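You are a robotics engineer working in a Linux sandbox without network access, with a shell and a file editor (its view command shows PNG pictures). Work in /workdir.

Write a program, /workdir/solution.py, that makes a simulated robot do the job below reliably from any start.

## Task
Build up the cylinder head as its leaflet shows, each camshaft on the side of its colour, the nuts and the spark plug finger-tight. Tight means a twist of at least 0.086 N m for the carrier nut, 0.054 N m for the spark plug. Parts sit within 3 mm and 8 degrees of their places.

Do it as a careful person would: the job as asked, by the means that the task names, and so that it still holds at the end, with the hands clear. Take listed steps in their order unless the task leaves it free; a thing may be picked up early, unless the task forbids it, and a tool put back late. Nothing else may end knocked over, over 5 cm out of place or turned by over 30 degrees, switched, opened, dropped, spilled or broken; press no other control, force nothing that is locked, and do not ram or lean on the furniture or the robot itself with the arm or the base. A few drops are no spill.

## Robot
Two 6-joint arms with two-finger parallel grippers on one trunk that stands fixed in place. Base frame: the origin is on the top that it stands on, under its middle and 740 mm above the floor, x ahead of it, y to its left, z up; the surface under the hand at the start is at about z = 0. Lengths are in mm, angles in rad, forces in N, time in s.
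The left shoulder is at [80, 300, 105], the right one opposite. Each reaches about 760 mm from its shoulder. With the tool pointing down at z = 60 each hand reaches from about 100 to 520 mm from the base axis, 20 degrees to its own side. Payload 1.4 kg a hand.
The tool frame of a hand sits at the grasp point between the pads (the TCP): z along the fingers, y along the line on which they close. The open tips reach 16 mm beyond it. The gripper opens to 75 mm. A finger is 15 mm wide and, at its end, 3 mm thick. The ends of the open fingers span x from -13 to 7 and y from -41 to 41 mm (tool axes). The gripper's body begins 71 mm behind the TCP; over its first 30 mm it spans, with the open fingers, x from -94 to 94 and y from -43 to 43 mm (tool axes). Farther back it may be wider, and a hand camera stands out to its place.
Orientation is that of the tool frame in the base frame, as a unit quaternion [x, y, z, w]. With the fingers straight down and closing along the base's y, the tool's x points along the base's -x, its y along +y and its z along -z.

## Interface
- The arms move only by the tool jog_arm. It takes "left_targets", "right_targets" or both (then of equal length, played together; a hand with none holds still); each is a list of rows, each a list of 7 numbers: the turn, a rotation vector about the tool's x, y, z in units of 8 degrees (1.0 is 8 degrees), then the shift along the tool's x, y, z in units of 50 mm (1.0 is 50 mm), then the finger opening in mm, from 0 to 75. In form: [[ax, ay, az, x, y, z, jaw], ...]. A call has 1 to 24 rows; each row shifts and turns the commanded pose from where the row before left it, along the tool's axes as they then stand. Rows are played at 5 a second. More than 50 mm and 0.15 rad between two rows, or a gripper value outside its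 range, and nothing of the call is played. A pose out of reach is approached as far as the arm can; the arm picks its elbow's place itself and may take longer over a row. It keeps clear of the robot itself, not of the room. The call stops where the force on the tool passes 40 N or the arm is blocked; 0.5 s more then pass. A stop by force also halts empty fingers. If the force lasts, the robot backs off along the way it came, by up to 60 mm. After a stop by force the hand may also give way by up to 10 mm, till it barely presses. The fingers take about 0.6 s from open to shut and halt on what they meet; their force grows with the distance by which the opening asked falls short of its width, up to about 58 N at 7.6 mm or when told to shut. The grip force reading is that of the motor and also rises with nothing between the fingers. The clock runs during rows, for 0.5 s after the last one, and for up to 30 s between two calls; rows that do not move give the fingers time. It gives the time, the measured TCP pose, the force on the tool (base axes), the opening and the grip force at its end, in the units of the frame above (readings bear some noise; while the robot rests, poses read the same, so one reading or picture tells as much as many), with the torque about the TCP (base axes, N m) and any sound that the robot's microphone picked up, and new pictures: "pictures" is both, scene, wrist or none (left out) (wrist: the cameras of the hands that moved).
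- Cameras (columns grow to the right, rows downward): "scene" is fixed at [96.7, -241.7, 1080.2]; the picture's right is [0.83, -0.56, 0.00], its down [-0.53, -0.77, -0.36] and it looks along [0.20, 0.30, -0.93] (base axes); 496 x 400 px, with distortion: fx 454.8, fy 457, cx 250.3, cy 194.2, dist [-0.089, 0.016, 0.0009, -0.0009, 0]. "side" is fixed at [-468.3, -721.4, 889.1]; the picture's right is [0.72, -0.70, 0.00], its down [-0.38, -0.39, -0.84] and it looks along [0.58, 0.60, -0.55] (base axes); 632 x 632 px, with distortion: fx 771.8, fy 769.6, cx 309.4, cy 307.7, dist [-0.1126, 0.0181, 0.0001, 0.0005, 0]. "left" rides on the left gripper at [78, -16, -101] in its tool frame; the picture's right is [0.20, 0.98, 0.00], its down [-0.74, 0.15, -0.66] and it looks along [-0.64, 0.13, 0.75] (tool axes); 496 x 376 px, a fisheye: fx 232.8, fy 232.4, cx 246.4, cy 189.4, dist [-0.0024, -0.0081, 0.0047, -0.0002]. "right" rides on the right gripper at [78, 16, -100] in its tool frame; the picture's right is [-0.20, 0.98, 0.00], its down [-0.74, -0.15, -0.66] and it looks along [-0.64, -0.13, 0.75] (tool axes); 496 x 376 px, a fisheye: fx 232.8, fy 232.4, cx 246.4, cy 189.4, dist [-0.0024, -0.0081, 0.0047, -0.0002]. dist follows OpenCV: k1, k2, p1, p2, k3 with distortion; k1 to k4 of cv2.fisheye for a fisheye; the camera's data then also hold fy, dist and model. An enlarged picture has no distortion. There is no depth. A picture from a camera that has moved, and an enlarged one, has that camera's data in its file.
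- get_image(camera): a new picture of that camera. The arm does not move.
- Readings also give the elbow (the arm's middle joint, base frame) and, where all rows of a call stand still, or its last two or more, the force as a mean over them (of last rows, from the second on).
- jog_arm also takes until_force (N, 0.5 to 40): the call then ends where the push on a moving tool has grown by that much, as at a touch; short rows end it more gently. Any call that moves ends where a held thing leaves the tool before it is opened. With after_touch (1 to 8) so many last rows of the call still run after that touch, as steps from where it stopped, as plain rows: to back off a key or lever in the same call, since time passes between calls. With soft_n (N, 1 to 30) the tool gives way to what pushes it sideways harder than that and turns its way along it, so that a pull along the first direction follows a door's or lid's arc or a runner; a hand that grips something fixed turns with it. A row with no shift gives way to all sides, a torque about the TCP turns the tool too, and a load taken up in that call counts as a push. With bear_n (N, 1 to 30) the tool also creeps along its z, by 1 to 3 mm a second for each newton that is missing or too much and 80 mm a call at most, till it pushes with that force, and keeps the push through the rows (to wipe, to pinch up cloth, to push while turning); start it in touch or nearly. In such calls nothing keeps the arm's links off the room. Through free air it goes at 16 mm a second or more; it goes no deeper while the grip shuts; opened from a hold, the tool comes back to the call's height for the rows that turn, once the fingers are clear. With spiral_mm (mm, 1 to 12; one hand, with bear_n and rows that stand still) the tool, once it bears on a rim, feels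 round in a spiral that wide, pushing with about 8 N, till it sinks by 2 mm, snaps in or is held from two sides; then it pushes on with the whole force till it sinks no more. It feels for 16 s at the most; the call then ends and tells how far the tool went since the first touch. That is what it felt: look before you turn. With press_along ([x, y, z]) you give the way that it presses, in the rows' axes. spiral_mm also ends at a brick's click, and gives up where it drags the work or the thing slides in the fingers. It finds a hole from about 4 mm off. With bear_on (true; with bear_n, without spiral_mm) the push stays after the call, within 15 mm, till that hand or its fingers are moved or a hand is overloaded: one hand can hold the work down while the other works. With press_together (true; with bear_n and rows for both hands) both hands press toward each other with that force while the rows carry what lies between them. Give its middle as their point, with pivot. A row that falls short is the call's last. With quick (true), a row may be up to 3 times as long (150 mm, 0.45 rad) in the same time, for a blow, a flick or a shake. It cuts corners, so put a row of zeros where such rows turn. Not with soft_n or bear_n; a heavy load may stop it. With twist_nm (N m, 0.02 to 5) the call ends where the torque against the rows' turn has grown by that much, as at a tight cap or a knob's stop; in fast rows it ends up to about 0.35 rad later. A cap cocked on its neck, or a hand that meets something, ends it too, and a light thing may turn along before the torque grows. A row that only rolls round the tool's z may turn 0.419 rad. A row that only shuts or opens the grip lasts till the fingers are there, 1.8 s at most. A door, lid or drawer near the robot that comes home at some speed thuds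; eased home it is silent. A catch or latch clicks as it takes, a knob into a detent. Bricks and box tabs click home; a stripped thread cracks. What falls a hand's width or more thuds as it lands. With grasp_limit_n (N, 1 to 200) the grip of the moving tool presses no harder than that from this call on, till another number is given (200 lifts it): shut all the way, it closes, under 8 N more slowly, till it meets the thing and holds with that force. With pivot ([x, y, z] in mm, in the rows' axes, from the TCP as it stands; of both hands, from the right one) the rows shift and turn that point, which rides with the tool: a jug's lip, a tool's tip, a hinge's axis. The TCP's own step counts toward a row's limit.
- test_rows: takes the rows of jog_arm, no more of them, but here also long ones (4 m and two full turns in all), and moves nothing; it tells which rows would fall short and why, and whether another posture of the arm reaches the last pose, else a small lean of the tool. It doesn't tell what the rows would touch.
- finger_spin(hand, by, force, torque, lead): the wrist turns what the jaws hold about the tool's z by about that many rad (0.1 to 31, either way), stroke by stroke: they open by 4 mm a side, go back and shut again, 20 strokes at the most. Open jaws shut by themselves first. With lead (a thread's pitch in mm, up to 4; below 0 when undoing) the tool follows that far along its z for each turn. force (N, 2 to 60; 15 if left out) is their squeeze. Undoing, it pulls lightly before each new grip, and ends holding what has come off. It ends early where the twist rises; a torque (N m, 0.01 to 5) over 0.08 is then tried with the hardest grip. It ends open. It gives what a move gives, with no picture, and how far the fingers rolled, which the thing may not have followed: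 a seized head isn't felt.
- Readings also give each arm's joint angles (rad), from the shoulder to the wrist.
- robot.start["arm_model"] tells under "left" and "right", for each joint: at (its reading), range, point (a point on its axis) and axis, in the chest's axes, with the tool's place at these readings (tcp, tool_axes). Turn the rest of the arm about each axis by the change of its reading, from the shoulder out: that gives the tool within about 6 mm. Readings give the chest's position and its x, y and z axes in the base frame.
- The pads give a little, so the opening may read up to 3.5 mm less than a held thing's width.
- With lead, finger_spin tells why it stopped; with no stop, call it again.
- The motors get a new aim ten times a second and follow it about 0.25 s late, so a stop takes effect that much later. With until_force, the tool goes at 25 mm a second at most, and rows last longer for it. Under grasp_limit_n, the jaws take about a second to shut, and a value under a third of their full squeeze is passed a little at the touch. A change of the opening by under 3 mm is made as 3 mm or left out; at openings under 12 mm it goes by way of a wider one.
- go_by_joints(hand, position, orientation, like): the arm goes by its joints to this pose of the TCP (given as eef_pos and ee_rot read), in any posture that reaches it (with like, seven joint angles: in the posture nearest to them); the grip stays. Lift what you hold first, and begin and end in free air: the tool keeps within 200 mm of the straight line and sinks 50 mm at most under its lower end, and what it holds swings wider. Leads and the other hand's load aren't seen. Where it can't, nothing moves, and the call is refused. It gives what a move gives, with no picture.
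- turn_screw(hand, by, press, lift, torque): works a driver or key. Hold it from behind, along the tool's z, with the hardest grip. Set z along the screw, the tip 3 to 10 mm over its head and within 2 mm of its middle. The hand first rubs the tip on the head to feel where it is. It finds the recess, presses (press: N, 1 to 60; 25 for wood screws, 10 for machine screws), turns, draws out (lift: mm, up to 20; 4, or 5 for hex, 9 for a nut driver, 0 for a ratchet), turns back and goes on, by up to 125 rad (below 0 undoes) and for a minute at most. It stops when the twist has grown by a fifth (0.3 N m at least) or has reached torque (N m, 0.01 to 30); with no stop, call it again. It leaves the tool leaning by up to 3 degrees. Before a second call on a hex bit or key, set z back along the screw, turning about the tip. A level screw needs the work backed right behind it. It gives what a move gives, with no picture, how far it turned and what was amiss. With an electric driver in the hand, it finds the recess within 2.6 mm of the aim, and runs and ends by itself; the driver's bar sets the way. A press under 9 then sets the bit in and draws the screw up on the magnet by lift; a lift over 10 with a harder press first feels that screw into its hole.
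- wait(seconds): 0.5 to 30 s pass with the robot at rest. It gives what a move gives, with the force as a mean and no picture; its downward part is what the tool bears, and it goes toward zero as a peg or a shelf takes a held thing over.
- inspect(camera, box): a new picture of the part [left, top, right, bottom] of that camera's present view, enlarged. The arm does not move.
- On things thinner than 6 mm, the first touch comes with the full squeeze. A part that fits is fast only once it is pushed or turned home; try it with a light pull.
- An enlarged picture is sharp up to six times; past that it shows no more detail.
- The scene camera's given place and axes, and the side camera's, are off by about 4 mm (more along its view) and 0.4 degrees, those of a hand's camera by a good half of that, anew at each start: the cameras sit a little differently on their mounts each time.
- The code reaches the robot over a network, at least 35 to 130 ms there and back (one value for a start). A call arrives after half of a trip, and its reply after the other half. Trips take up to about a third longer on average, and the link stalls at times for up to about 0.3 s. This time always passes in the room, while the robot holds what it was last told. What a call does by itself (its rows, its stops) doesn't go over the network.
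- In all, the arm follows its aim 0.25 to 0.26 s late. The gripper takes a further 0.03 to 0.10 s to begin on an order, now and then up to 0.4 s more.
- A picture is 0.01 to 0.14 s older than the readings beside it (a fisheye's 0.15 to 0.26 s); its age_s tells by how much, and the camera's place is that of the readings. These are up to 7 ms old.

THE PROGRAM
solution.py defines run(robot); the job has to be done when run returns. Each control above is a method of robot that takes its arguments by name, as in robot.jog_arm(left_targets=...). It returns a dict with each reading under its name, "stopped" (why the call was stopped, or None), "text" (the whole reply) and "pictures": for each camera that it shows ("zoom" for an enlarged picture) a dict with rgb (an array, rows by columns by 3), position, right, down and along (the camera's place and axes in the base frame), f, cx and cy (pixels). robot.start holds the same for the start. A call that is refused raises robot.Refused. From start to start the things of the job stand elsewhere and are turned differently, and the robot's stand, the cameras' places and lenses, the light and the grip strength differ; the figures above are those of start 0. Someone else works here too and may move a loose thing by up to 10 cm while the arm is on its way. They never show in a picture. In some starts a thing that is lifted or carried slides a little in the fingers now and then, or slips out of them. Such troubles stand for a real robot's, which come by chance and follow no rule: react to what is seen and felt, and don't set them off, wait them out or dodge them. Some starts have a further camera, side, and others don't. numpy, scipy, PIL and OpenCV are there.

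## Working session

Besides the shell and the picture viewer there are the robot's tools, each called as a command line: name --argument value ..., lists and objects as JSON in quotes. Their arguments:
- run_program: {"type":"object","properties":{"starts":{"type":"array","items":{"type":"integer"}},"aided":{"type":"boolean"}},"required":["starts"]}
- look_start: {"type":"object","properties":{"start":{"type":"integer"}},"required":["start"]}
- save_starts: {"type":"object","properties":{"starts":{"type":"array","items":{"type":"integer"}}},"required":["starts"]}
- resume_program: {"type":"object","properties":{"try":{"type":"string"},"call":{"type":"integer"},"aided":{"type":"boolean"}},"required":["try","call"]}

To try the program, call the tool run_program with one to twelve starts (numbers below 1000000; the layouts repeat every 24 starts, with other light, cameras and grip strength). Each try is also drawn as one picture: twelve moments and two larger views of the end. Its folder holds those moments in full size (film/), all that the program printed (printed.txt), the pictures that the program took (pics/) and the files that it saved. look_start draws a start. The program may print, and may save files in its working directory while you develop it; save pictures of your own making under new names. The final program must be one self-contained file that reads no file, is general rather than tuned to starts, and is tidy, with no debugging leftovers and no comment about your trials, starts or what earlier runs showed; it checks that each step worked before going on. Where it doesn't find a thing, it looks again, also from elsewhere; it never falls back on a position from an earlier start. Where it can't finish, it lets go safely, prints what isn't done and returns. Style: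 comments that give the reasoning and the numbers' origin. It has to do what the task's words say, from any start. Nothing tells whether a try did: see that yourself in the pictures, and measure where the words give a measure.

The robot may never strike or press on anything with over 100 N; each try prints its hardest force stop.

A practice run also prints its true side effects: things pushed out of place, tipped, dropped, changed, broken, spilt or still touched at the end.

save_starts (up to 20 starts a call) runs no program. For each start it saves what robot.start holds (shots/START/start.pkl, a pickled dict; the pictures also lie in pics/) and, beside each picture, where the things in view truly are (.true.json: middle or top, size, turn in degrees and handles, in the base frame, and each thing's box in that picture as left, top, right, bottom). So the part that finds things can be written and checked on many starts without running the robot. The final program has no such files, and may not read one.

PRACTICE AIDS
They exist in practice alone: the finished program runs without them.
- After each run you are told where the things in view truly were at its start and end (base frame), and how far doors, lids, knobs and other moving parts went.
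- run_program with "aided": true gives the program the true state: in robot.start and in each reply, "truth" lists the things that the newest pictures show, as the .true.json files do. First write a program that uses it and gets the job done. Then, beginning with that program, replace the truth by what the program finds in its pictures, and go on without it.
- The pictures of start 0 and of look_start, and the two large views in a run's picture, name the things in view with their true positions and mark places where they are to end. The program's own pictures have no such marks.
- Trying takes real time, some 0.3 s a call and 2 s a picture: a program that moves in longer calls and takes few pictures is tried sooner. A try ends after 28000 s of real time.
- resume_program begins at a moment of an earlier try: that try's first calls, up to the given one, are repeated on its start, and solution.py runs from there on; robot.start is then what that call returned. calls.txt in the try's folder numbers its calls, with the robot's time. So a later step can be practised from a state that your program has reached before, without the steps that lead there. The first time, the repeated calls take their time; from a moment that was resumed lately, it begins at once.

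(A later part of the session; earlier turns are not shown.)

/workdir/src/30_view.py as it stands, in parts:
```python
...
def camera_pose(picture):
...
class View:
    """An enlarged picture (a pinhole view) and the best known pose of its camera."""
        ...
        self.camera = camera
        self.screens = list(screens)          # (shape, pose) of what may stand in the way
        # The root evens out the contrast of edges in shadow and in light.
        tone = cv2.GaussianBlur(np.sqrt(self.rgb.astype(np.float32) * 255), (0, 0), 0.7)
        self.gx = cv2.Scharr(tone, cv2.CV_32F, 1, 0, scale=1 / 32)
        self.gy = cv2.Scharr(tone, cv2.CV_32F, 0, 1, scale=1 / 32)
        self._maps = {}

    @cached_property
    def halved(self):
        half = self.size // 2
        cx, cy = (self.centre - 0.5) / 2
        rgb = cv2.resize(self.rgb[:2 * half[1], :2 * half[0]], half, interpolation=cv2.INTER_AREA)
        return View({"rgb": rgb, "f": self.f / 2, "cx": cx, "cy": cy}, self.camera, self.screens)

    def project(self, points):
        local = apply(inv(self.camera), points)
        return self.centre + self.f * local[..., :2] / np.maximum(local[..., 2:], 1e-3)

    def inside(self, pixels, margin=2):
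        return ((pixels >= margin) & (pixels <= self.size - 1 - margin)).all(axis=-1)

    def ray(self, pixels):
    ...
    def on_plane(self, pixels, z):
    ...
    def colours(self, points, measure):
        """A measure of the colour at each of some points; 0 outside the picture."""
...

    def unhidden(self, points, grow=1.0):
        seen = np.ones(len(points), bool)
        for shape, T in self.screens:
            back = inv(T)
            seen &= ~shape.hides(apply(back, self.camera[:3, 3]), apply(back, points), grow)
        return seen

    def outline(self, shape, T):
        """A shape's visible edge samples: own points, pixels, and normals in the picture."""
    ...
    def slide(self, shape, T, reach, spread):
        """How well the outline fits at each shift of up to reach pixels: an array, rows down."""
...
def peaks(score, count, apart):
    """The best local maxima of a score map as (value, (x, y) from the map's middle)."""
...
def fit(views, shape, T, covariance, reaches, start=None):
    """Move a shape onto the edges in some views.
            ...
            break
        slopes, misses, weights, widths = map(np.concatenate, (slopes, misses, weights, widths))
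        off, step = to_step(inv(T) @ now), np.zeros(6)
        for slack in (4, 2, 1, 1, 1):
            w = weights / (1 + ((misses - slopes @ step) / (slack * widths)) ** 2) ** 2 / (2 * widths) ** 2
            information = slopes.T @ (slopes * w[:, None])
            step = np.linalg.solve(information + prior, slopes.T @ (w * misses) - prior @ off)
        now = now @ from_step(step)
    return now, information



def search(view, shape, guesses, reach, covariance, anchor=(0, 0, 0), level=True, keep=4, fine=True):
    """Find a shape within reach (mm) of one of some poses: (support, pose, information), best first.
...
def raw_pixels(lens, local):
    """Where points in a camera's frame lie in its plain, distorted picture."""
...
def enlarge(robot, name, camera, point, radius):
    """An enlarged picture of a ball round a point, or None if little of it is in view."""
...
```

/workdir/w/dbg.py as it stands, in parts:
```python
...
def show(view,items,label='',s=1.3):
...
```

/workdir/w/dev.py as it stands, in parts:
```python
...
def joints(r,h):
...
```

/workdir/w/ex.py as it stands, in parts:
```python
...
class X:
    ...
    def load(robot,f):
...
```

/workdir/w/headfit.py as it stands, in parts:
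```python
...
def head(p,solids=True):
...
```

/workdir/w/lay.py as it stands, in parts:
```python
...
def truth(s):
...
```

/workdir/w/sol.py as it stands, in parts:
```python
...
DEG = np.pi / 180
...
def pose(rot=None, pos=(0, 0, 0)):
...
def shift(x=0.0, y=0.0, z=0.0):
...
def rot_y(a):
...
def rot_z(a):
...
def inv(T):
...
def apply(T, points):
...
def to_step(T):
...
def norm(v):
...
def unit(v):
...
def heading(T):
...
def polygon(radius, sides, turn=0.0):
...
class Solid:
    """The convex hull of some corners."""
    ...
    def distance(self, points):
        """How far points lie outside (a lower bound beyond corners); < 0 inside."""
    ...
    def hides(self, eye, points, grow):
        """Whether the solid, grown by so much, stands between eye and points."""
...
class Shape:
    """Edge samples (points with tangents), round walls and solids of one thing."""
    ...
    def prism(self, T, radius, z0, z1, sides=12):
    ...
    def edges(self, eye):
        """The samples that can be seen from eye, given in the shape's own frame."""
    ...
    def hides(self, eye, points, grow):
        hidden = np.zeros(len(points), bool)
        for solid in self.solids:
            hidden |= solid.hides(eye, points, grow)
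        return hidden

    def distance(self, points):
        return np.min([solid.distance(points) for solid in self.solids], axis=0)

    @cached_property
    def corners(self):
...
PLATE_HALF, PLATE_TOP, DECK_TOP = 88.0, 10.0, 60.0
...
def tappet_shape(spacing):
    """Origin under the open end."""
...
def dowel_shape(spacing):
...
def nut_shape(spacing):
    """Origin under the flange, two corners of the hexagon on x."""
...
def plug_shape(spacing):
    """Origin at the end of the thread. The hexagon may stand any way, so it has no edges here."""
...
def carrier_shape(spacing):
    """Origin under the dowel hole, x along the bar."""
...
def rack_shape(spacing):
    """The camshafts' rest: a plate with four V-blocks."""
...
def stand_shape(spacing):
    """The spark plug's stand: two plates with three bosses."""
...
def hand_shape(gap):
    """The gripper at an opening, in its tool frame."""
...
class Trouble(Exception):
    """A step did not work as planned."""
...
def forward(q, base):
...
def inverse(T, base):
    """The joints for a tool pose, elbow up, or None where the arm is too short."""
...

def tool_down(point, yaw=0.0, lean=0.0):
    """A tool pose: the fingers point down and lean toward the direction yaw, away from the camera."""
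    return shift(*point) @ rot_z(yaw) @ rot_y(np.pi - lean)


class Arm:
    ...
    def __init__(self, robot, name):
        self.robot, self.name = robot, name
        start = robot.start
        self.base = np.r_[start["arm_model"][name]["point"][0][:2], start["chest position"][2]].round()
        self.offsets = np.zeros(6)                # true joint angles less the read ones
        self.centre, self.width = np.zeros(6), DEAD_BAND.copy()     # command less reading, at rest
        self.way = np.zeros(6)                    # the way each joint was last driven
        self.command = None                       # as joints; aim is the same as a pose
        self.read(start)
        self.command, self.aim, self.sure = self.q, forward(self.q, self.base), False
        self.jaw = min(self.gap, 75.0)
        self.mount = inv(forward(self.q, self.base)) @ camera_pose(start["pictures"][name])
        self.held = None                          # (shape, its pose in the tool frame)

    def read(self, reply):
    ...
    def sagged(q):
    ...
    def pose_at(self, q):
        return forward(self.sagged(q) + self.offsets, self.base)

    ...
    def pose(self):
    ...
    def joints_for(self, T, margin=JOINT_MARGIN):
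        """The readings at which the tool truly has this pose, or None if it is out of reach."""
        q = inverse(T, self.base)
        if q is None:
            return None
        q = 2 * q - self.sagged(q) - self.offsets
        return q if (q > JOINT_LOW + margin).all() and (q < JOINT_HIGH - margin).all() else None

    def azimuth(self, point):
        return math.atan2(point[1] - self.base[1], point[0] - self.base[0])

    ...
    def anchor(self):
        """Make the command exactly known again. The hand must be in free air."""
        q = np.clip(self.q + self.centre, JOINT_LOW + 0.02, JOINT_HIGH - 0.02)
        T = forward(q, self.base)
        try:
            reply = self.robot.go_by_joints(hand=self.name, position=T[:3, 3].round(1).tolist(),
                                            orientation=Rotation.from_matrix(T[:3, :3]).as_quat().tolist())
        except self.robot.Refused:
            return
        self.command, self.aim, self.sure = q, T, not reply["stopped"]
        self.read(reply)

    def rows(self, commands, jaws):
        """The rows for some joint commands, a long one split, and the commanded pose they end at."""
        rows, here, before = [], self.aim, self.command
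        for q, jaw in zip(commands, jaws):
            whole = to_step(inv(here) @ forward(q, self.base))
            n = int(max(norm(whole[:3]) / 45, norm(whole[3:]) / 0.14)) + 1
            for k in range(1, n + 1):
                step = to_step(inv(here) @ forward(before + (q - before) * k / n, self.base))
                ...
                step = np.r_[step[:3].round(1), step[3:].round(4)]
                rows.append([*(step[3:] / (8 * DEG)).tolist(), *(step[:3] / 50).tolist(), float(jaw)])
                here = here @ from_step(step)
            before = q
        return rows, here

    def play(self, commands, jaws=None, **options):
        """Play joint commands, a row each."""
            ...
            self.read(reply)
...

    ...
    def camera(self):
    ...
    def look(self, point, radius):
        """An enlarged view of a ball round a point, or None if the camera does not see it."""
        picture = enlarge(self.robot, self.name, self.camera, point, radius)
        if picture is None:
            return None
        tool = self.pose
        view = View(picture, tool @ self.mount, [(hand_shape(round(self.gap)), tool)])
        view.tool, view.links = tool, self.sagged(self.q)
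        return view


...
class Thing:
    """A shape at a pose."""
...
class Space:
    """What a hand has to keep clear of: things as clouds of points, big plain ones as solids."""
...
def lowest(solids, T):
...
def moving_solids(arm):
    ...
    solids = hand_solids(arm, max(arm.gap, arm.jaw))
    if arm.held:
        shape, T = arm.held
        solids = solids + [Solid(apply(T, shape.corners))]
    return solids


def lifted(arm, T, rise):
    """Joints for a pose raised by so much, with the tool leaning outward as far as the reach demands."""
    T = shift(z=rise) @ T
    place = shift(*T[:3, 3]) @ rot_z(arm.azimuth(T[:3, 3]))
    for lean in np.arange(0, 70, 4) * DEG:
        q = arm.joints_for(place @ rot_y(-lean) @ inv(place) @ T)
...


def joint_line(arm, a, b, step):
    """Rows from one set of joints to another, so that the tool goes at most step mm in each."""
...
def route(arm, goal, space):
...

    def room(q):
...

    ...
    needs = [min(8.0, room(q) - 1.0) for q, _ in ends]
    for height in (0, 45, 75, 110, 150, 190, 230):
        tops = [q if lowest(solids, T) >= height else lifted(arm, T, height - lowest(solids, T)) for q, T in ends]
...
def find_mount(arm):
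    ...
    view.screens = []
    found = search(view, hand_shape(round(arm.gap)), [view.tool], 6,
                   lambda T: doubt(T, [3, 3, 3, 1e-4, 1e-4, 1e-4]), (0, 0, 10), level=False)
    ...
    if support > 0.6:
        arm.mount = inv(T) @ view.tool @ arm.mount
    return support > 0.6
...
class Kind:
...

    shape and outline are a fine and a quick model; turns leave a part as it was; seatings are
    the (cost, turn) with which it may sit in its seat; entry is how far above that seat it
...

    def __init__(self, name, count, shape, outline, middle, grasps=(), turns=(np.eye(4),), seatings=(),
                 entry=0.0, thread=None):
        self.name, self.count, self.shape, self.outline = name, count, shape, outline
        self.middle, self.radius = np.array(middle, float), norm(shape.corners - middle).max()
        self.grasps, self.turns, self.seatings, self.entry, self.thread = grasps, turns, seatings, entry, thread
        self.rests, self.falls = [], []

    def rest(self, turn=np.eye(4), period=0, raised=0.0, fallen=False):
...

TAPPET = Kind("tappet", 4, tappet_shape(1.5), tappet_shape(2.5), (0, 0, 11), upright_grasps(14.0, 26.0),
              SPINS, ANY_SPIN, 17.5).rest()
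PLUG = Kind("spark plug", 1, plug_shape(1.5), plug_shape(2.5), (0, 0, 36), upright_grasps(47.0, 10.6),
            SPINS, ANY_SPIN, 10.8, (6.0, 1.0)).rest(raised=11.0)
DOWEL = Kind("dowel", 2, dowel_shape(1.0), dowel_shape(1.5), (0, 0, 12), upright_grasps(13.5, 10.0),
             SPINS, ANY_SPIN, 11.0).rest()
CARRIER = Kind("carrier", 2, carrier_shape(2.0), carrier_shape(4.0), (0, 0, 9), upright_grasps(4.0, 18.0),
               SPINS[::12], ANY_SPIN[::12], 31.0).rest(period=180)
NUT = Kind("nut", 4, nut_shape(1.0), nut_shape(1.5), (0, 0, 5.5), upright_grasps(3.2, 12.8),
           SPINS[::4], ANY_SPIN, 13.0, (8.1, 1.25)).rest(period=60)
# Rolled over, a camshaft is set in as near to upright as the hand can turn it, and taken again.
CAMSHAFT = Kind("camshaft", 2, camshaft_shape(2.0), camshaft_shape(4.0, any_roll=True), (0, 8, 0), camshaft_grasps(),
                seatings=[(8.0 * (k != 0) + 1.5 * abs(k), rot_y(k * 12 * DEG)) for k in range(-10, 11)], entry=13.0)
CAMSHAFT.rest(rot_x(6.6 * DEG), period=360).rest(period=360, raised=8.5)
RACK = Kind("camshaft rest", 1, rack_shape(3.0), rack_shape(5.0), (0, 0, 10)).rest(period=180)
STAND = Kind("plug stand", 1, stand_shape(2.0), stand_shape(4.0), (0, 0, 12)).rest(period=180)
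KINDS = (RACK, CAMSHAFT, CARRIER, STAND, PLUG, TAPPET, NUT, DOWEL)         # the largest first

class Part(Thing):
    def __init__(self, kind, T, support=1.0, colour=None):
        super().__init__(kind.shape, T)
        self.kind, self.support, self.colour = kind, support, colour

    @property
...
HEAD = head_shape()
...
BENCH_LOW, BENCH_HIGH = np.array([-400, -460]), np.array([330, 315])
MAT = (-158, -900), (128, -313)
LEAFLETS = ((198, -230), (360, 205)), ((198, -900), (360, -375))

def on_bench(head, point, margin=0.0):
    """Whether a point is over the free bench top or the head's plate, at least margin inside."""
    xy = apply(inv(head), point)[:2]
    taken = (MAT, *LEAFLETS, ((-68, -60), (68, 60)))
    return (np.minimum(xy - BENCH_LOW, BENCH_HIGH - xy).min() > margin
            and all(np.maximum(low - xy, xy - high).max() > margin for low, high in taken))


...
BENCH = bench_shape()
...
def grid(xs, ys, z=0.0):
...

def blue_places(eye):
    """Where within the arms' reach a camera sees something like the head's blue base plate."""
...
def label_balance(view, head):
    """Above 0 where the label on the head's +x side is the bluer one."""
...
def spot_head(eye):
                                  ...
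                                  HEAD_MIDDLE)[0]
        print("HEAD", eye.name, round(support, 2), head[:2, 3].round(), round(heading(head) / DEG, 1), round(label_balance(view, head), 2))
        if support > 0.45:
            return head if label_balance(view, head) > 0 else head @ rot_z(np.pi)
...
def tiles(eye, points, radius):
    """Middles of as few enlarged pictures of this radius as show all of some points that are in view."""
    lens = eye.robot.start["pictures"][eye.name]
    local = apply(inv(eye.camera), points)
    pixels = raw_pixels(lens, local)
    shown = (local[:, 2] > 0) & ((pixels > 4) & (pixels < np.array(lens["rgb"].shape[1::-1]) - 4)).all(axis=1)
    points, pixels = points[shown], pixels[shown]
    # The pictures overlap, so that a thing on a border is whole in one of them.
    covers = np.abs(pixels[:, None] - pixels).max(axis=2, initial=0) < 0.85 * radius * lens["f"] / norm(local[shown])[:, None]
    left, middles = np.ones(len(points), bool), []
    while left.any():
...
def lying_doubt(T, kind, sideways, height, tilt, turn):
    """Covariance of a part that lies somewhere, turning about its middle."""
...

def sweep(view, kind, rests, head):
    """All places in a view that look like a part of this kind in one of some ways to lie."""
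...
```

```bash
cd /workdir && python3 - <<'E'
import re
def sub(f,a,b,n=1):
    s=open(f).read(); assert s.count(a)>=1,(f,a); open(f,'w').write(s.replace(a,b) if n==0 else s.replace(a,b,n))
# shapes: cheap test before the solids
sub('src/20_shape.py','''        hidden = np.zeros(len(points), bool)
        for solid in self.solids:
            hidden |= solid.hides(eye, points, grow)
        return hidden
''','''        hidden = np.zeros(len(points), bool)
        middle, radius = self.ball
        along = np.maximum(unit(points - eye) @ (middle - eye), 0)
        if (norm(middle - eye) ** 2 - along ** 2 < (radius + abs(grow)) ** 2).any():
            for solid in self.solids:
                hidden |= solid.hides(eye, points, grow)
        return hidden
''')
sub('src/20_shape.py','''    @cached_property
    def skin(self):''','''    @cached_property
    def ball(self):
        middle = (self.corners.min(axis=0) + self.corners.max(axis=0)) / 2
        return middle, norm(self.corners - middle).max()

    @cached_property
    def skin(self):''')
open('src/20_shape.py','a').write('''

def unhidden(screens, eye, points, grow=1.0):
    """Which points an eye sees past some (shape, pose) pairs."""
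    seen = np.ones(len(points), bool)
    for shape, T in screens:
        back = inv(T)
        seen &= ~shape.hides(apply(back, eye), apply(back, points), grow)
    return seen
''')
sub('src/30_view.py','''    def unhidden(self, points, grow=1.0):
        seen = np.ones(len(points), bool)
        for shape, T in self.screens:
            back = inv(T)
            seen &= ~shape.hides(apply(back, self.camera[:3, 3]), apply(back, points), grow)
        return seen
''','''    def unhidden(self, points):
        return unhidden(self.screens, self.camera[:3, 3], points)
''')
sub('src/30_view.py','''    @cached_property
    def halved(self):
        half = self.size // 2
        cx, cy = (self.centre - 0.5) / 2
        rgb = cv2.resize(self.rgb[:2 * half[1], :2 * half[0]], half, interpolation=cv2.INTER_AREA)
        return View({"rgb": rgb, "f": self.f / 2, "cx": cx, "cy": cy}, self.camera, self.screens)
''','''    def masked(self, shrink, wanted):
        """A smaller view without screens, which has edges only where the table is wanted and not hidden."""
        size = self.size // shrink
        cx, cy = (self.centre + 0.5) / shrink - 0.5
        rgb = cv2.resize(self.rgb[:shrink * size[1], :shrink * size[0]], size, interpolation=cv2.INTER_AREA)
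        view = View({"rgb": rgb, "f": self.f / shrink, "cx": cx, "cy": cy}, self.camera)
        pixels = np.stack(np.meshgrid(*[(np.arange(64) + 0.5) * n / 64 for n in size]), axis=-1)
        points = view.on_plane(pixels.reshape(-1, 2), PLATE_TOP + 4)
        shown = (self.unhidden(points) & wanted(points)).reshape(64, 64).astype(np.uint8)
        view.mask = cv2.resize(cv2.dilate(shown, np.ones((3, 3))), size, interpolation=cv2.INTER_NEAREST)
        view.gx, view.gy = view.gx * view.mask[..., None], view.gy * view.mask[..., None]
        return view
''')
sub('src/30_view.py','''    return now, information



''','''    return now, information


''')
open('src/30_view.py','a').write('''

def in_sight(robot, name, camera, points, margin):
    """Which points lie in a camera's plain picture, by a margin of pixels."""
    lens = robot.start["pictures"][name]
    local = apply(inv(camera), points)
    pixels, size = raw_pixels(lens, local), np.array(lens["rgb"].shape[1::-1])
    return (local[:, 2] > 0) & ((pixels > margin) & (pixels < size - margin)).all(axis=1)
''')
f='src/40_arm.py'
sub(f,'''        self.centre, self.width = np.zeros(6)''','''        self.bias = np.eye(4)                     # what a picture says is left over, here and now
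        self.calibrated = False
        self.centre, self.width = np.zeros(6)''')
sub(f,'''        self.held = None                          # (shape, its pose in the tool frame)
''','''        self.part, self.hold = None, None         # what it holds, and that part's pose in the tool frame
''')
sub(f,"return forward(self.sagged(q) + self.offsets, self.base)","return self.bias @ forward(self.sagged(q) + self.offsets, self.base)")
sub(f,"q = inverse(T, self.base)\n        if q is None","q = inverse(inv(self.bias) @ T, self.base)\n        if q is None")
sub(f,'''    def azimuth(self, point):''','''    def reach(self, point):
        return math.hypot(point[0] - self.base[0], point[1] - self.base[1])

    def around(self, azimuth, reach, z):
        return np.array([self.base[0] + reach * math.cos(azimuth), self.base[1] + reach * math.sin(azimuth), z])

    def azimuth(self, point):''')
sub(f,'''orientation=Rotation.from_matrix(T[:3, :3]).as_quat().tolist())''','''orientation=Rotation.from_matrix(T[:3, :3]).as_quat().tolist(),
                                            like=list(self.reply[self.name + "_joint angles"]))''')
sub(f,'''                rows.append([*(step[3:] / (8 * DEG)).tolist(), *(step[:3] / 50).tolist(), float(jaw)])
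''','''                rows.append(as_row(step, jaw))
''')
sub(f,'''def tool_down(''','''def as_row(step, jaw):
    return [*(step[3:] / (8 * DEG)).tolist(), *(step[:3] / 50).tolist(), float(jaw)]


def tool_down(''')
sub(f,'''    def play(self, commands''','''    def allowed(self, path):
        """Whether the robot, which keeps clear of itself, would let the arm pass through these joints."""
        marks = path[::-(len(path) // 24 + 1)][::-1]
        poses = [self.aim] + [forward(q + self.centre, self.base) for q in marks]
        rows = [as_row(to_step(inv(A) @ B), self.jaw) for A, B in zip(poses, poses[1:])]
        return "every row" in self.robot.test_rows(**{self.name + "_targets": rows})["text"]

    def play(self, commands''')
sub(f,'''        tool = self.pose
        view = View(picture, tool @ self.mount, [(hand_shape(round(self.gap)), tool)])
        view.tool, view.links = tool, self.sagged(self.q)
        return view
''','''        return View(picture, self.camera, self.screens())

    def screens(self):
        """The hand, and what it holds."""
        held = [(self.part.shape, self.pose @ self.hold)] if self.part else []
        return [(hand_shape(round(self.gap)), self.pose)] + held
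''')
sub(f,'''        picture = enlarge(self.robot, self.name, self.camera, point, radius)
        if picture is None:
            return None
''','''        picture = enlarge(self.robot, self.name, self.camera, point, radius)
        if picture is None:
            raise Trouble(f"the {self.name} hand's camera does not face what it is to look at")
''')
sub(f,'''"""An enlarged view of a ball round a point, or None if the camera does not see it."""''','''"""An enlarged view of a ball round a point."""''')
f='src/45_space.py'
sub(f,'''    if arm.held:
        shape, T = arm.held
        solids = solids + [Solid(apply(T, shape.corners))]
''','''    if arm.part:
        solids = solids + [Solid(apply(arm.hold, arm.part.shape.corners))]
''')
sub(f,'''def lifted(arm, T, rise):
    """Joints for a pose raised by so much, with the tool leaning outward as far as the reach demands."""
    T = shift(z=rise) @ T
    place = shift(*T[:3, 3]) @ rot_z(arm.azimuth(T[:3, 3]))
''','''def lifted(arm, T, rise, farthest=np.inf):
    """Joints for a pose raised by so much, with the tool leaning outward as far as the reach demands.

    Close to the arm's foot the hand also moves out as it rises, or it would meet the shoulder.
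    """
    azimuth, reach = arm.azimuth(T[:3, 3]), arm.reach(T[:3, 3])
    reach += np.clip(np.clip(reach, 230, farthest) - reach, -1.5 * rise, 1.5 * rise)
    T = pose(T[:3, :3], arm.around(azimuth, reach, T[2, 3] + rise))
    place = shift(*T[:3, 3]) @ rot_z(azimuth)
''')
s=open(f).read();i=s.index("    for height in (0, 45")
open(f,'w').write(s[:i]+'''    for farthest, height in itertools.product((np.inf, 380), (0, 45, 75, 110, 150, 190, 230)):
        tops = [q if lowest(solids, T) >= height else lifted(arm, T, height - lowest(solids, T), farthest)
                for q, T in ends]
        if any(q is None for q in tops):
            continue
        legs = ((arm.q, tops[0], needs[0]), (tops[0], tops[1], 14.0), (tops[1], goal, needs[1]))
        if all(room(q) >= need for a, b, need in legs for q in joint_line(arm, a, b, 16.0)):
            rows = []
            for (a, b, _), step in zip(legs, (24.0, 36.0, 20.0)):
                if np.abs(b - a).max() > 1e-4:
                    leg = joint_line(arm, a, b, step)
                    last = leg[-2] if len(leg) > 1 else a
                    rows += leg[:-1] + [0.3 * last + 0.7 * b, b]
            if arm.allowed(rows or [goal]):
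                return rows or [goal]
    raise Trouble(f"the {arm.name} arm has no clear way")
''')
f='src/50_calibrate.py'
sub(f,"[view.tool], 6","[arm.pose], 6");sub(f,"inv(T) @ view.tool @ arm.mount","inv(T) @ arm.camera")
f='src/55_kinds.py'
sub(f,'''    shape and outline are a fine and a quick model; turns''','''    shape and outline are a fine and a quick model; least is the share of their edges that a
    picture must bear out (shiny steel shows fewer of them); turns''')
sub(f,'''def __init__(self, name, count, shape, outline, middle, grasps=(), turns=(np.eye(4),), seatings=(),
                 entry=0.0, thread=None):
        self.name, self.count, self.shape, self.outline = name, count, shape, outline
''','''def __init__(self, name, count, shape, outline, least, middle, grasps=(), turns=(np.eye(4),), seatings=(),
                 entry=0.0, thread=None):
        self.name, self.count, self.shape, self.outline, self.least = name, count, shape, outline, least
''')
sub(f,"        self.rests, self.falls = [], []\n","        self.long = self.radius > 50\n        self.rests, self.falls = [], []\n")
for a,b in(("tappet_shape(2.5), ","0.5"),("plug_shape(2.5), ","0.42"),("dowel_shape(1.5), ","0.6"),("carrier_shape(4.0), ","0.6"),("nut_shape(1.5), ","0.5"),("any_roll=True), ","0.38"),("rack_shape(5.0), ","0.55"),("stand_shape(4.0), ","0.55")): sub(f,a,a+b+", ")
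sub(f,"KINDS = (RACK, CAMSHAFT, CARRIER","KINDS = (CAMSHAFT, RACK, CARRIER")
sub(f,"self.kind, self.support, self.colour = kind, support, colour","self.kind, self.support, self.colour = kind, support, colour\n        self.seated = False")
f='src/60_survey.py'
sub(f,'''def on_bench(head, point, margin=0.0):
    """Whether a point is over the free bench top or the head's plate, at least margin inside."""
    xy = apply(inv(head), point)[:2]
    taken = (MAT, *LEAFLETS, ((-68, -60), (68, 60)))
    return (np.minimum(xy - BENCH_LOW, BENCH_HIGH - xy).min() > margin
            and all(np.maximum(low - xy, xy - high).max() > margin for low, high in taken))
''','''def on_bench(head, points, margin=0.0):
    """Whether points are over the free bench top or the head's plate, at least margin inside."""
    xy = apply(inv(head), points)[..., :2]
    free = np.minimum(xy - BENCH_LOW, BENCH_HIGH - xy).min(axis=-1) > margin
    for low, high in (MAT, *LEAFLETS, ((-68, -60), (68, 60))):
        free &= np.maximum(low - xy, xy - high).max(axis=-1) > margin
    return free
''')
sub(f,'''def blue_places(''','''def redness(rgb):
    """Red against green, for the wood has nearly as little blue in it as red paint has."""
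    rgb = np.asarray(rgb, float)
    return (rgb[..., 0] - rgb[..., 1]) / (rgb[..., 0] + rgb[..., 1] + 30)


def camshaft_colour(view, T):
    """The colour that a camshaft's band and sprocket have in a view, or None."""
    marks = [(x, y, z) for y, radius in ((-3, 5), (3, 5), (73, 19)) for x, z in polygon(radius, 12)]
    marks = apply(T, marks)
    marks = marks[view.inside(view.project(marks))]
    for colour, measure, least in (("blue", blueness, 0.12), ("red", redness, 0.22)):
        if len(marks) and (view.colours(marks, measure) > least).mean() > 0.4:
            return colour
    return None


def blue_places(''')
sub(f,'''        print("HEAD", eye.name, round(support, 2), head[:2, 3].round(), round(heading(head) / DEG, 1), round(label_balance(view, head), 2))
''','''        log("head", eye.name, support, head[:2, 3], heading(head) / DEG, label_balance(view, head))  # DEV
''')
sub(f,'''    local = apply(inv(eye.camera), points)
    pixels = raw_pixels(lens, local)
    shown = (local[:, 2] > 0) & ((pixels > 4) & (pixels < np.array(lens["rgb"].shape[1::-1]) - 4)).all(axis=1)
    points, pixels = points[shown], pixels[shown]
''','''    points = points[in_sight(eye.robot, eye.name, eye.camera, points, 4)]
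    local = apply(inv(eye.camera), points)
    pixels = raw_pixels(lens, local)
''')
sub(f,'''    covers = np.abs(pixels[:, None] - pixels).max(axis=2, initial=0) < 0.85 * radius * lens["f"] / norm(local[shown])[:, None]
''','''    spans = 0.85 * radius * lens["f"] / norm(local)
    covers = np.abs(pixels[:, None] - pixels).max(axis=2, initial=0) < spans[:, None]
''')
s=open(f).read();i=s.index("def sweep(")
open(f,'w').write(s[:i]+'''def likely_poses(view, kind, rests):
    """Poses at which a part, lying in one of some ways, fits a masked view best, the best first."""
    found = []
    # Within about 5 degrees of a line of sight a thing looks the same, so a template is slid no farther.
    cells = np.ceil(view.size / view.f / (0.3 if kind.long else 0.18)).astype(int)
    span = view.size / cells
    for cell in itertools.product(*map(range, cells)):
        pixel = (np.array(cell) + 0.5) * span
        (x0, y0), (x1, y1) = (pixel - span / 2).astype(int), (pixel + span / 2).astype(int)
        if view.mask[y0:y1, x0:x1].mean() < 0.03:
            continue
        scale = view.scale(view.on_plane(pixel, 0))
        spread = int(np.clip(round(scale * (3.0 if kind.long else 0.8)), 1, 3))
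        guesses = []
        for T, period in rests:
            headings = np.linspace(0, period, 1 + int(period * kind.radius * scale / (3 * spread)), endpoint=False)
            place = shift(*view.on_plane(pixel, apply(T, kind.middle)[2])[:2])
            guesses += [place @ rot_z(a) @ T for a in headings]
        scores = np.array([view.slide(kind.outline, T, int(span.max() / 2) + 2, spread) for T in guesses])
        for value, offset in peaks(scores.max(axis=0), 4, int(6 * scale) + 1):
            x, y = offset + scores.shape[1] // 2
            T = guesses[np.argmax(scores[:, y, x])]
            middle = apply(T, kind.middle)
            if value > 0.15:
                found.append((value, shift(*(view.on_plane(pixel + offset, middle[2]) - middle)) @ T))
    return [T for _, T in sorted(found, key=lambda f: -f[0])]


def sweep(view, masked, kind, rests, head):
    """The parts of a kind that a view shows."""
    eye, parts, tried = view.camera[:3, 3], [], []
    for T in likely_poses(masked, kind, rests):
        middle = apply(T, kind.middle)
        nearer = (eye - middle) * PLATE_TOP / (eye - middle)[2]
        if not kind.long and np.abs(apply(inv(head), middle + nearer)[:2]).max() < PLATE_HALF:
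            T, middle = shift(*nearer) @ T, middle + nearer         # it stands on the head's plate
        if len(tried) > 2 * kind.count + 3:
            break
        # What is made of the edges of a larger thing lies behind or inside that thing.
        if (not on_bench(head, middle) or any(norm(middle - other) < 6 for other in tried)
                or not kind.long and not view.unhidden(middle[None])[0]):
            continue
        tried.append(middle)
        loose = (6.0, 0.08) if kind is CAMSHAFT else (0.1, 0.002)
        T, _ = fit([view], kind.outline, T, lying_doubt(T, kind, 4, *loose, 0.15),
                   (5, 4, 3, 2, 1.5, 1) if kind.long else (1.5, 1, 0.7))
        support, count = view.support(kind.outline, T, 0.6)
        part = Part(kind, T, support, camshaft_colour(view, T) if kind is CAMSHAFT else None)
        part.share = count / len(kind.outline.edges(apply(inv(T), eye))[0])  # DEV
        if (support > kind.least and count > 0.55 * len(kind.outline.edges(apply(inv(T), eye))[0])
                and (part.colour or kind is not CAMSHAFT)):
            parts.append(part)
    return parts
''')
E
cat > src/65_world.py <<'E'


class World:
    """What is known of the bench: the head, and the parts, loose or seated."""

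    def __init__(self, head, arms):
        self.head, self.parts = head, []
        self.trunk = Shape(8.0)                   # the arms' feet, and the mast, which leans back
        self.trunk.prism(np.eye(4), 56, 0, 60)
        self.trunk.prism(rot_y(-11 * DEG), 40, 0, 500)
        for arm in arms:
            self.trunk.prism(shift(*arm.base[:2]), 44, 0, 150)
        # Places where a part may lie, and how likely each is to hold one that has not been seen.
        places = apply(head, grid(np.arange(-310, 321, 20), np.arange(-370, 321, 20), PLATE_TOP).reshape(-1, 3))
        self.places = places[on_bench(head, places, -8) & (self.trunk.distance(places) > 5) & (places[:, 0] > 20)]
        self.chances = np.ones(len(self.places))

    def space(self, without=None):
        things = [Thing(HEAD, self.head), Thing(self.trunk, np.eye(4))] + [p for p in self.parts if p is not without]
        return Space(things, [Solid(apply(self.head, solid.corners)) for solid in BENCH.solids])

    def screens(self, without=None, head=True):
        fixed = [(BENCH, self.head), (self.trunk, np.eye(4))] + [(HEAD, self.head)] * head
        return fixed + [(p.shape, p.pose) for p in self.parts if p is not without]

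    def loose(self, kind, colour=None):
        return [p for p in self.parts if p.kind is kind and p.colour == colour and not p.seated]

    def lacks(self, kind, colour=None):
        known = [p for p in self.parts if p.kind is kind]
        return len(known) < kind.count and not (colour and any(p.colour == colour for p in known))

    def on_head(self, part):
        x, y, z = apply(inv(self.head), part.middle)
        return max(abs(x), abs(y)) < PLATE_HALF and z > DECK_TOP

    def move_head(self, head):
        """Take a better pose of the head; what was seen with it by the same camera is off alike."""
        step = shift(*(head[:3, 3] - self.head[:3, 3]))
        self.head = head
        for part in self.parts:
            part.pose = step @ part.pose
        return step

    def lose(self, part, point):
        """Strike off a part that is not where it was thought. Pushed or dropped, it has seldom gone far."""
        self.parts = [p for p in self.parts if p is not part]
        self.chances = 0.05 + np.exp(-0.5 * (norm(self.places[:, :2] - point[:2]) / 90) ** 2)

    def fits_in(self, part):
        """Whether a part that was just seen stands clear of all that is known, and so is not one of them."""
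        return all(other.shape.distance(apply(inv(other.pose), part.middle[None]))[0] > 3
                   and (other.kind is not part.kind or norm(other.middle - part.middle) > 14) for other in self.parts)

    def survey(self, views):
        """Add the missing parts that some views show. Large things come first, for they hide small ones."""
        own = [view.screens for view in views]
        masked = {}
        for view, screens in zip(views, own):
            view.screens = screens + self.screens()
            masked[view] = [view.masked(shrink, lambda points: on_bench(self.head, points, -30)) for shrink in (1, 2)]
            self.chances[view.inside(view.project(self.places), 20) & view.unhidden(self.places)] *= 0.15
        for kind in filter(self.lacks, KINDS):
            found = []
            for view, screens in zip(views, own):
                view.screens = screens + self.screens()
                found += sweep(view, masked[view][int(kind.long)], kind, kind.rests[:1], self.head)
            for part in sorted(found, key=lambda p: -p.support):
                if self.lacks(kind, part.colour) and self.fits_in(part):
                    self.parts.append(part)
                    log(" found", kind.name, part.colour or "", part.middle.round(), part.support, part.share)  # DEV
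                elif self.fits_in(part): log(" spare", kind.name, part.colour or "", part.middle.round(), part.support, part.share)  # DEV

    def likeliest(self):
        """The places round the one where a missing part most likely lies, and their chances."""
        near = norm(self.places[:, None] - self.places) < 95
        chosen = near[np.argmax(near @ self.chances)]
        return self.places[chosen], self.chances[chosen]
E
cat > build.sh <<'E'
#!/bin/bash
cd /workdir; cat src/*.py > w/sol.py; grep -v '# DEV$' w/sol.py > w/final.py
E
./build.sh; cat > w/dettest.py <<'E'
import sys,pickle,glob,time,re,types
import sol
from sol import *
from lay import truth
NAMES={'tappet':'bucket tappet','spark plug':'spark plug','dowel':'dowel pin','carrier':'cam carrier','nut':'carrier nut','camshaft':'t camshaft'}
np.set_printoptions(precision=2,suppress=True,linewidth=170)
def compare(world,s):
    T=[t for t in truth(s) if any(n in t['name'] for n in NAMES.values())];out=[];errs=[]
    for p in world.parts:
        if p.kind.name not in NAMES: out.append(f'{p.kind.name[-5:]} {p.support:.2f}');continue
        m=[t for t in T if NAMES[p.kind.name] in t['name'] and (p.colour or '') in t['name'] and norm(np.array(t['centre'][:2])-p.middle[:2])<25]
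        if m: T.remove(m[0]);errs.append(p.middle[:2]-m[0]['centre'][:2])
        else: out.append(f'FALSE {p.kind.name} {p.middle.round()} {p.support:.2f}')
    errs=np.array(errs);md=np.median(errs,0)
    return f"{s} err {md.round()} max {norm(errs-md).max():.0f} {out} missed {[(t['name'][-6:],*map(int,t['centre'])) for t in T]}"
if __name__=='__main__':
  sol.log=lambda *a:print(*a) if a[0]==' spare' else None
  for f in sorted(glob.glob('../runs/02[45]*/tiles.pkl')):
    s=int(re.search(r'start(\d+)',f)[1]);head,pics=pickle.load(open(f,'rb'));t0=time.time()
    w=World(head,[types.SimpleNamespace(base=np.array([60,y,105])) for y in(300,-300)]);w.survey([View(p,camera_pose(p)) for p in pics])
    print(compare(w,s),round(time.time()-t0),'s')
E
cd w; python3 dettest.py
```

```text
 spare spark plug  [ 158. -193.   47.] 0.7070103266368879 1.0
 spare spark plug  [248. -99.  47.] 0.6744670611446654 1.0
 spare spark plug  [ 158. -196.   47.] 0.5947361786332833 1.0
 spare spark plug  [ 157. -194.   47.] 0.5593229842496378 1.0
 spare spark plug  [133. -97.  47.] 0.5563747733320163 1.0
 spare spark plug  [159. -40.  47.] 0.5469201587388698 0.9666666666666667
 spare spark plug  [ 246. -101.   47.] 0.5452653090456233 1.0
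 spare spark plug  [160. -40.  47.] 0.5388939096046366 0.9666666666666667
 spare spark plug  [ 246. -101.   47.] 0.5325906072047542 1.0
 spare spark plug  [160. -40.  47.] 0.5227482154380175 0.9666666666666667
 spare spark plug  [160. -40.  47.] 0.5215687802531357 0.9666666666666667
 spare spark plug  [160. -40.  47.] 0.5166241348693389 0.9666666666666667
 spare spark plug  [ 561. -239.   47.] 0.49584379795356953 1.0
 spare spark plug  [350. 344.  47.] 0.48894650997107664 1.0
 spare spark plug  [185.  13.  47.] 0.4782165081325556 0.9104477611940298
 spare spark plug  [132. -92.  47.] 0.47368421052631576 1.0
 spare spark plug  [185.  13.  47.] 0.4736433300805028 0.9402985074626866
 spare spark plug  [185.  13.  47.] 0.4622408830503486 0.9402985074626866
 spare spark plug  [185.  13.  47.] 0.4603174603174603 0.9402985074626866
 spare spark plug  [352. 349.  47.] 0.4441410861697173 1.0
 spare spark plug  [ 560. -153.   47.] 0.44378743183047126 1.0
 spare spark plug  [357. 312.  47.] 0.44363727405553843 0.881578947368421
 spare spark plug  [491. -45.  47.] 0.42857142857142855 0.9264705882352942
 spare spark plug  [345. 261.  47.] 0.4246898835283903 0.8933333333333333
 spare spark plug  [498.  -9.  47.] 0.421875 0.927536231884058
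 spare tappet  [283. 200.  21.] 0.503604368467765 0.57
0 err [-1.  5.] max 6 [' rest 0.75', 'stand 0.66'] missed [] 32 s
 spare spark plug  [318. 218.  47.] 0.5009553100099844 0.9154929577464789
 spare spark plug  [175. 219.  47.] 0.4996411074489394 0.6911764705882353
 spare spark plug  [260. 219.  47.] 0.49028960481963235 0.7681159420289855
 spare spark plug  [180. 219.  47.] 0.47185221872992406 1.0
 spare spark plug  [318. 218.  47.] 0.46740153489609015 0.9154929577464789
 spare spark plug  [175.  84.  47.] 0.4632352398164395 1.0
 spare spark plug  [156. 353.  47.] 0.4583426616291564 0.9855072463768116
 spare spark plug  [259. 219.  47.] 0.45032841108576566 1.0
 spare spark plug  [156. 353.  47.] 0.4460880377781477 0.9855072463768116
 spare spark plug  [156. 353.  47.] 0.4426229508196721 0.8840579710144928
 spare spark plug  [259. 219.  47.] 0.43636363636363634 0.7971014492753623
 spare spark plug  [180. 220.  47.] 0.4343466669760425 1.0
 spare spark plug  [180. 219.  47.] 0.42320050354383393 1.0
 spare dowel  [236. 391.  22.] 0.6012641851946317 1.0
2 err [  5. -12.] max 9 [' rest 0.73', 'stand 0.73', 'FALSE dowel [236. 239.  22.] 0.69'] missed [('tappet', 158, 535, 11), ('el pin', 333, 407, 22)] 27 s
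 spare nut  [ 91. 100.   5.] 0.5168385277795974 0.6363636363636364
 spare dowel  [227. 155.  12.] 0.6511293548139431 0.6511627906976745
5 err [-4. 11.] max 2 [] missed [('mshaft', 400, 419, 34), ('tappet', 213, 415, 11), ('arrier', 46, 130, 9), ('k plug', 459, -29, 48)] 23 s
 spare spark plug  [147. 160.  47.] 0.47514377352605686 0.8536585365853658
 spare spark plug  [147. 159.  47.] 0.44567013136384254 0.8536585365853658
 spare dowel  [434. 295.  12.] 0.7169673130362331 0.6309523809523809
 spare dowel  [434. 295.  12.] 0.6548441603463565 0.6309523809523809
 spare dowel  [434. 295.  12.] 0.6544540061139306 0.6309523809523809
8 err [-3. -1.] max 3 [' rest 0.68', 'stand 0.72', 'FALSE dowel [282. 295.  12.] 0.72'] missed [('mshaft', 408, 583, 34), ('mshaft', 142, 580, 18), ('tappet', 129, 415, 11), ('el pin', 414, 477, 12)] 20 s
 spare spark plug  [199. 115.  47.] 0.5365848711009307 1.0
 spare spark plug  [233. 335.  47.] 0.5263157894736842 0.5507246376811594
 spare spark plug  [576.  -5.  47.] 0.4895952645057133 1.0
 spare spark plug  [232. 335.  47.] 0.4762550017290761 0.8985507246376812
 spare spark plug  [153. 273.  47.] 0.46376357551639863 1.0
 spare spark plug  [153. 273.  47.] 0.46206757521735503 1.0
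 spare spark plug  [232. 335.  47.] 0.4551010052801799 1.0
 spare spark plug  [153. 273.  47.] 0.4529894237277455 1.0
 spare spark plug  [462. 312.  57.] 0.4516576922890071 0.704225352112676
 spare spark plug  [193. 112.  47.] 0.4418999710011756 1.0
 spare spark plug  [558. 120.  47.] 0.42974137095492254 1.0
 spare spark plug  [493. 227.  47.] 0.42802965941871307 0.9736842105263158
 spare nut  [229. 493.   5.] 0.5344203032856073 1.0
18 err [ 13. -10.] max 7 [' rest 0.78', 'stand 0.65'] missed [('mshaft', 163, 531, 18), ('tappet', 95, 626, 11)] 20 s
 spare spark plug  [ 248. -181.   47.] 0.7628467375517954 1.0
 spare spark plug  [ 248. -181.   47.] 0.7329910622249629 1.0
 spare spark plug  [344. -56.  47.] 0.7320598754421047 1.0
 spare spark plug  [344. -56.  47.] 0.7272727272727273 1.0
 spare spark plug  [164. -96.  47.] 0.7272727272727273 1.0
 spare spark plug  [344. -56.  47.] 0.7199409644323636 1.0
 spare spark plug  [344. -56.  47.] 0.714117305947351 1.0
 spare spark plug  [ 271. -127.   47.] 0.7121472363309287 1.0
 spare spark plug  [ 271. -127.   47.] 0.6982824159342187 1.0
 spare spark plug  [ 271. -127.   47.] 0.6964285714285714 1.0
 spare spark plug  [238. -24.  47.] 0.6820623194503205 1.0
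 spare spark plug  [ 403. -136.   47.] 0.6722737248066388 1.0
 spare spark plug  [279.  -0.  57.] 0.6666666666666666 1.0
 spare spark plug  [164. -97.  47.] 0.6370262894873496 1.0
 spare spark plug  [236. -25.  47.] 0.6327496951051246 1.0
 spare spark plug  [480. -81.  47.] 0.6038009003420647 0.953125
 spare spark plug  [127. 185.  47.] 0.6025399349276139 1.0
 spare spark plug  [ 257. -121.   47.] 0.5796540697945171 1.0
 spare spark plug  [491. -46.  47.] 0.5624842251826824 0.9523809523809523
 spare spark plug  [490. -46.  47.] 0.5540843537742063 0.9523809523809523
 spare spark plug  [480. -81.  47.] 0.5453707499732862 0.953125
 spare spark plug  [166. -94.  47.] 0.5448219559008064 1.0
 spare spark plug  [165. -98.  47.] 0.5354201447570256 1.0
 spare spark plug  [286. -48.  47.] 0.5313879923761726 1.0
 spare spark plug  [287. -47.  47.] 0.5263157894736842 1.0
 spare spark plug  [287. -46.  47.] 0.5084745762711864 1.0
 spare spark plug  [279.   0.  57.] 0.5 1.0
 spare spark plug  [403. -66.  47.] 0.4857136573295812 1.0
 spare spark plug  [286. -48.  47.] 0.4827586206896552 1.0
 spare spark plug  [403. -66.  47.] 0.4710599356060991 1.0
 spare spark plug  [280.  -0.  57.] 0.4634146341463415 0.6949152542372882
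 spare spark plug  [129. 186.  47.] 0.45347057313795947 1.0
 spare spark plug  [159.  98.  47.] 0.43065735450168696 0.8103448275862069
 spare spark plug  [280. 149.  57.] 0.42377133841609843 1.0
 spare nut  [510.  15.   5.] 0.5202308843901166 1.0
 spare dowel  [280. 153.  22.] 0.7718188777466648 0.8375
 spare dowel  [281. 153.  22.] 0.7225604189120034 0.8375
 spare dowel  [281. 154.  22.] 0.7086119284265691 0.8375
 spare dowel  [432.   1.  22.] 0.6915502414459211 1.0
 spare dowel  [ 213. -233.   12.] 0.6585062290097722 0.5625
 spare dowel  [432.   1.  22.] 0.6550400960207098 1.0
 spare dowel  [ 213. -232.   12.] 0.6452884397755705 0.575
22 err [-7. -1.] max 4 [' rest 0.81', 'stand 0.91'] missed [] 30 s
 spare spark plug  [153. -58.  47.] 0.7123607950210594 1.0
 spare spark plug  [153. -58.  47.] 0.6981702248079651 1.0
 spare spark plug  [153. -58.  47.] 0.6981132075471698 1.0
 spare spark plug  [ 471. -171.   47.] 0.6437138030629447 0.8088235294117647
 spare spark plug  [153. -59.  47.] 0.6415094339622641 1.0
 spare spark plug  [280.   4.  57.] 0.620130647330297 1.0
 spare spark plug  [ 471. -171.   47.] 0.6007089730543063 0.7941176470588235
 spare spark plug  [281. 151.  57.] 0.5584849241282748 1.0
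 spare spark plug  [ 247. -176.   47.] 0.5547654844775682 1.0
 spare spark plug  [281. 150.  57.] 0.5471698113207547 0.8688524590163934
 spare spark plug  [377. 194.  47.] 0.5197666128410733 0.8153846153846154
 spare spark plug  [281. 151.  57.] 0.519646738735202 1.0
 spare spark plug  [282. 152.  47.] 0.5185185185185185 0.8852459016393442
 spare spark plug  [283. 152.  47.] 0.45719913961317266 1.0
 spare spark plug  [454. -94.  47.] 0.4491150358514513 0.927536231884058
 spare spark plug  [ 92. 200.  47.] 0.4482758620689655 1.0
 spare spark plug  [367. -30.  47.] 0.44275982917287265 1.0
 spare spark plug  [377. 194.  47.] 0.43961931037648394 1.0
 spare spark plug  [143. -16.  47.] 0.43636363636363634 1.0
 spare spark plug  [148. -13.  47.] 0.42857142857142855 1.0
 spare spark plug  [ 546. -112.   47.] 0.4275673445704379 1.0
 spare spark plug  [ 347. -115.   47.] 0.4267401725935111 0.9846153846153847
 spare spark plug  [ 347. -115.   47.] 0.425531914893617 0.7230769230769231
 spare dowel  [289. 155.  22.] 0.7416404068682698 1.0
 spare dowel  [288. 154.  22.] 0.6922406162601171 1.0
7 err [ 3. -1.] max 5 [' rest 0.80', 'stand 0.68', 'FALSE spark plug [159.  45.  47.] 0.77'] missed [('k plug', 473, -172, 48)] 31 s
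```

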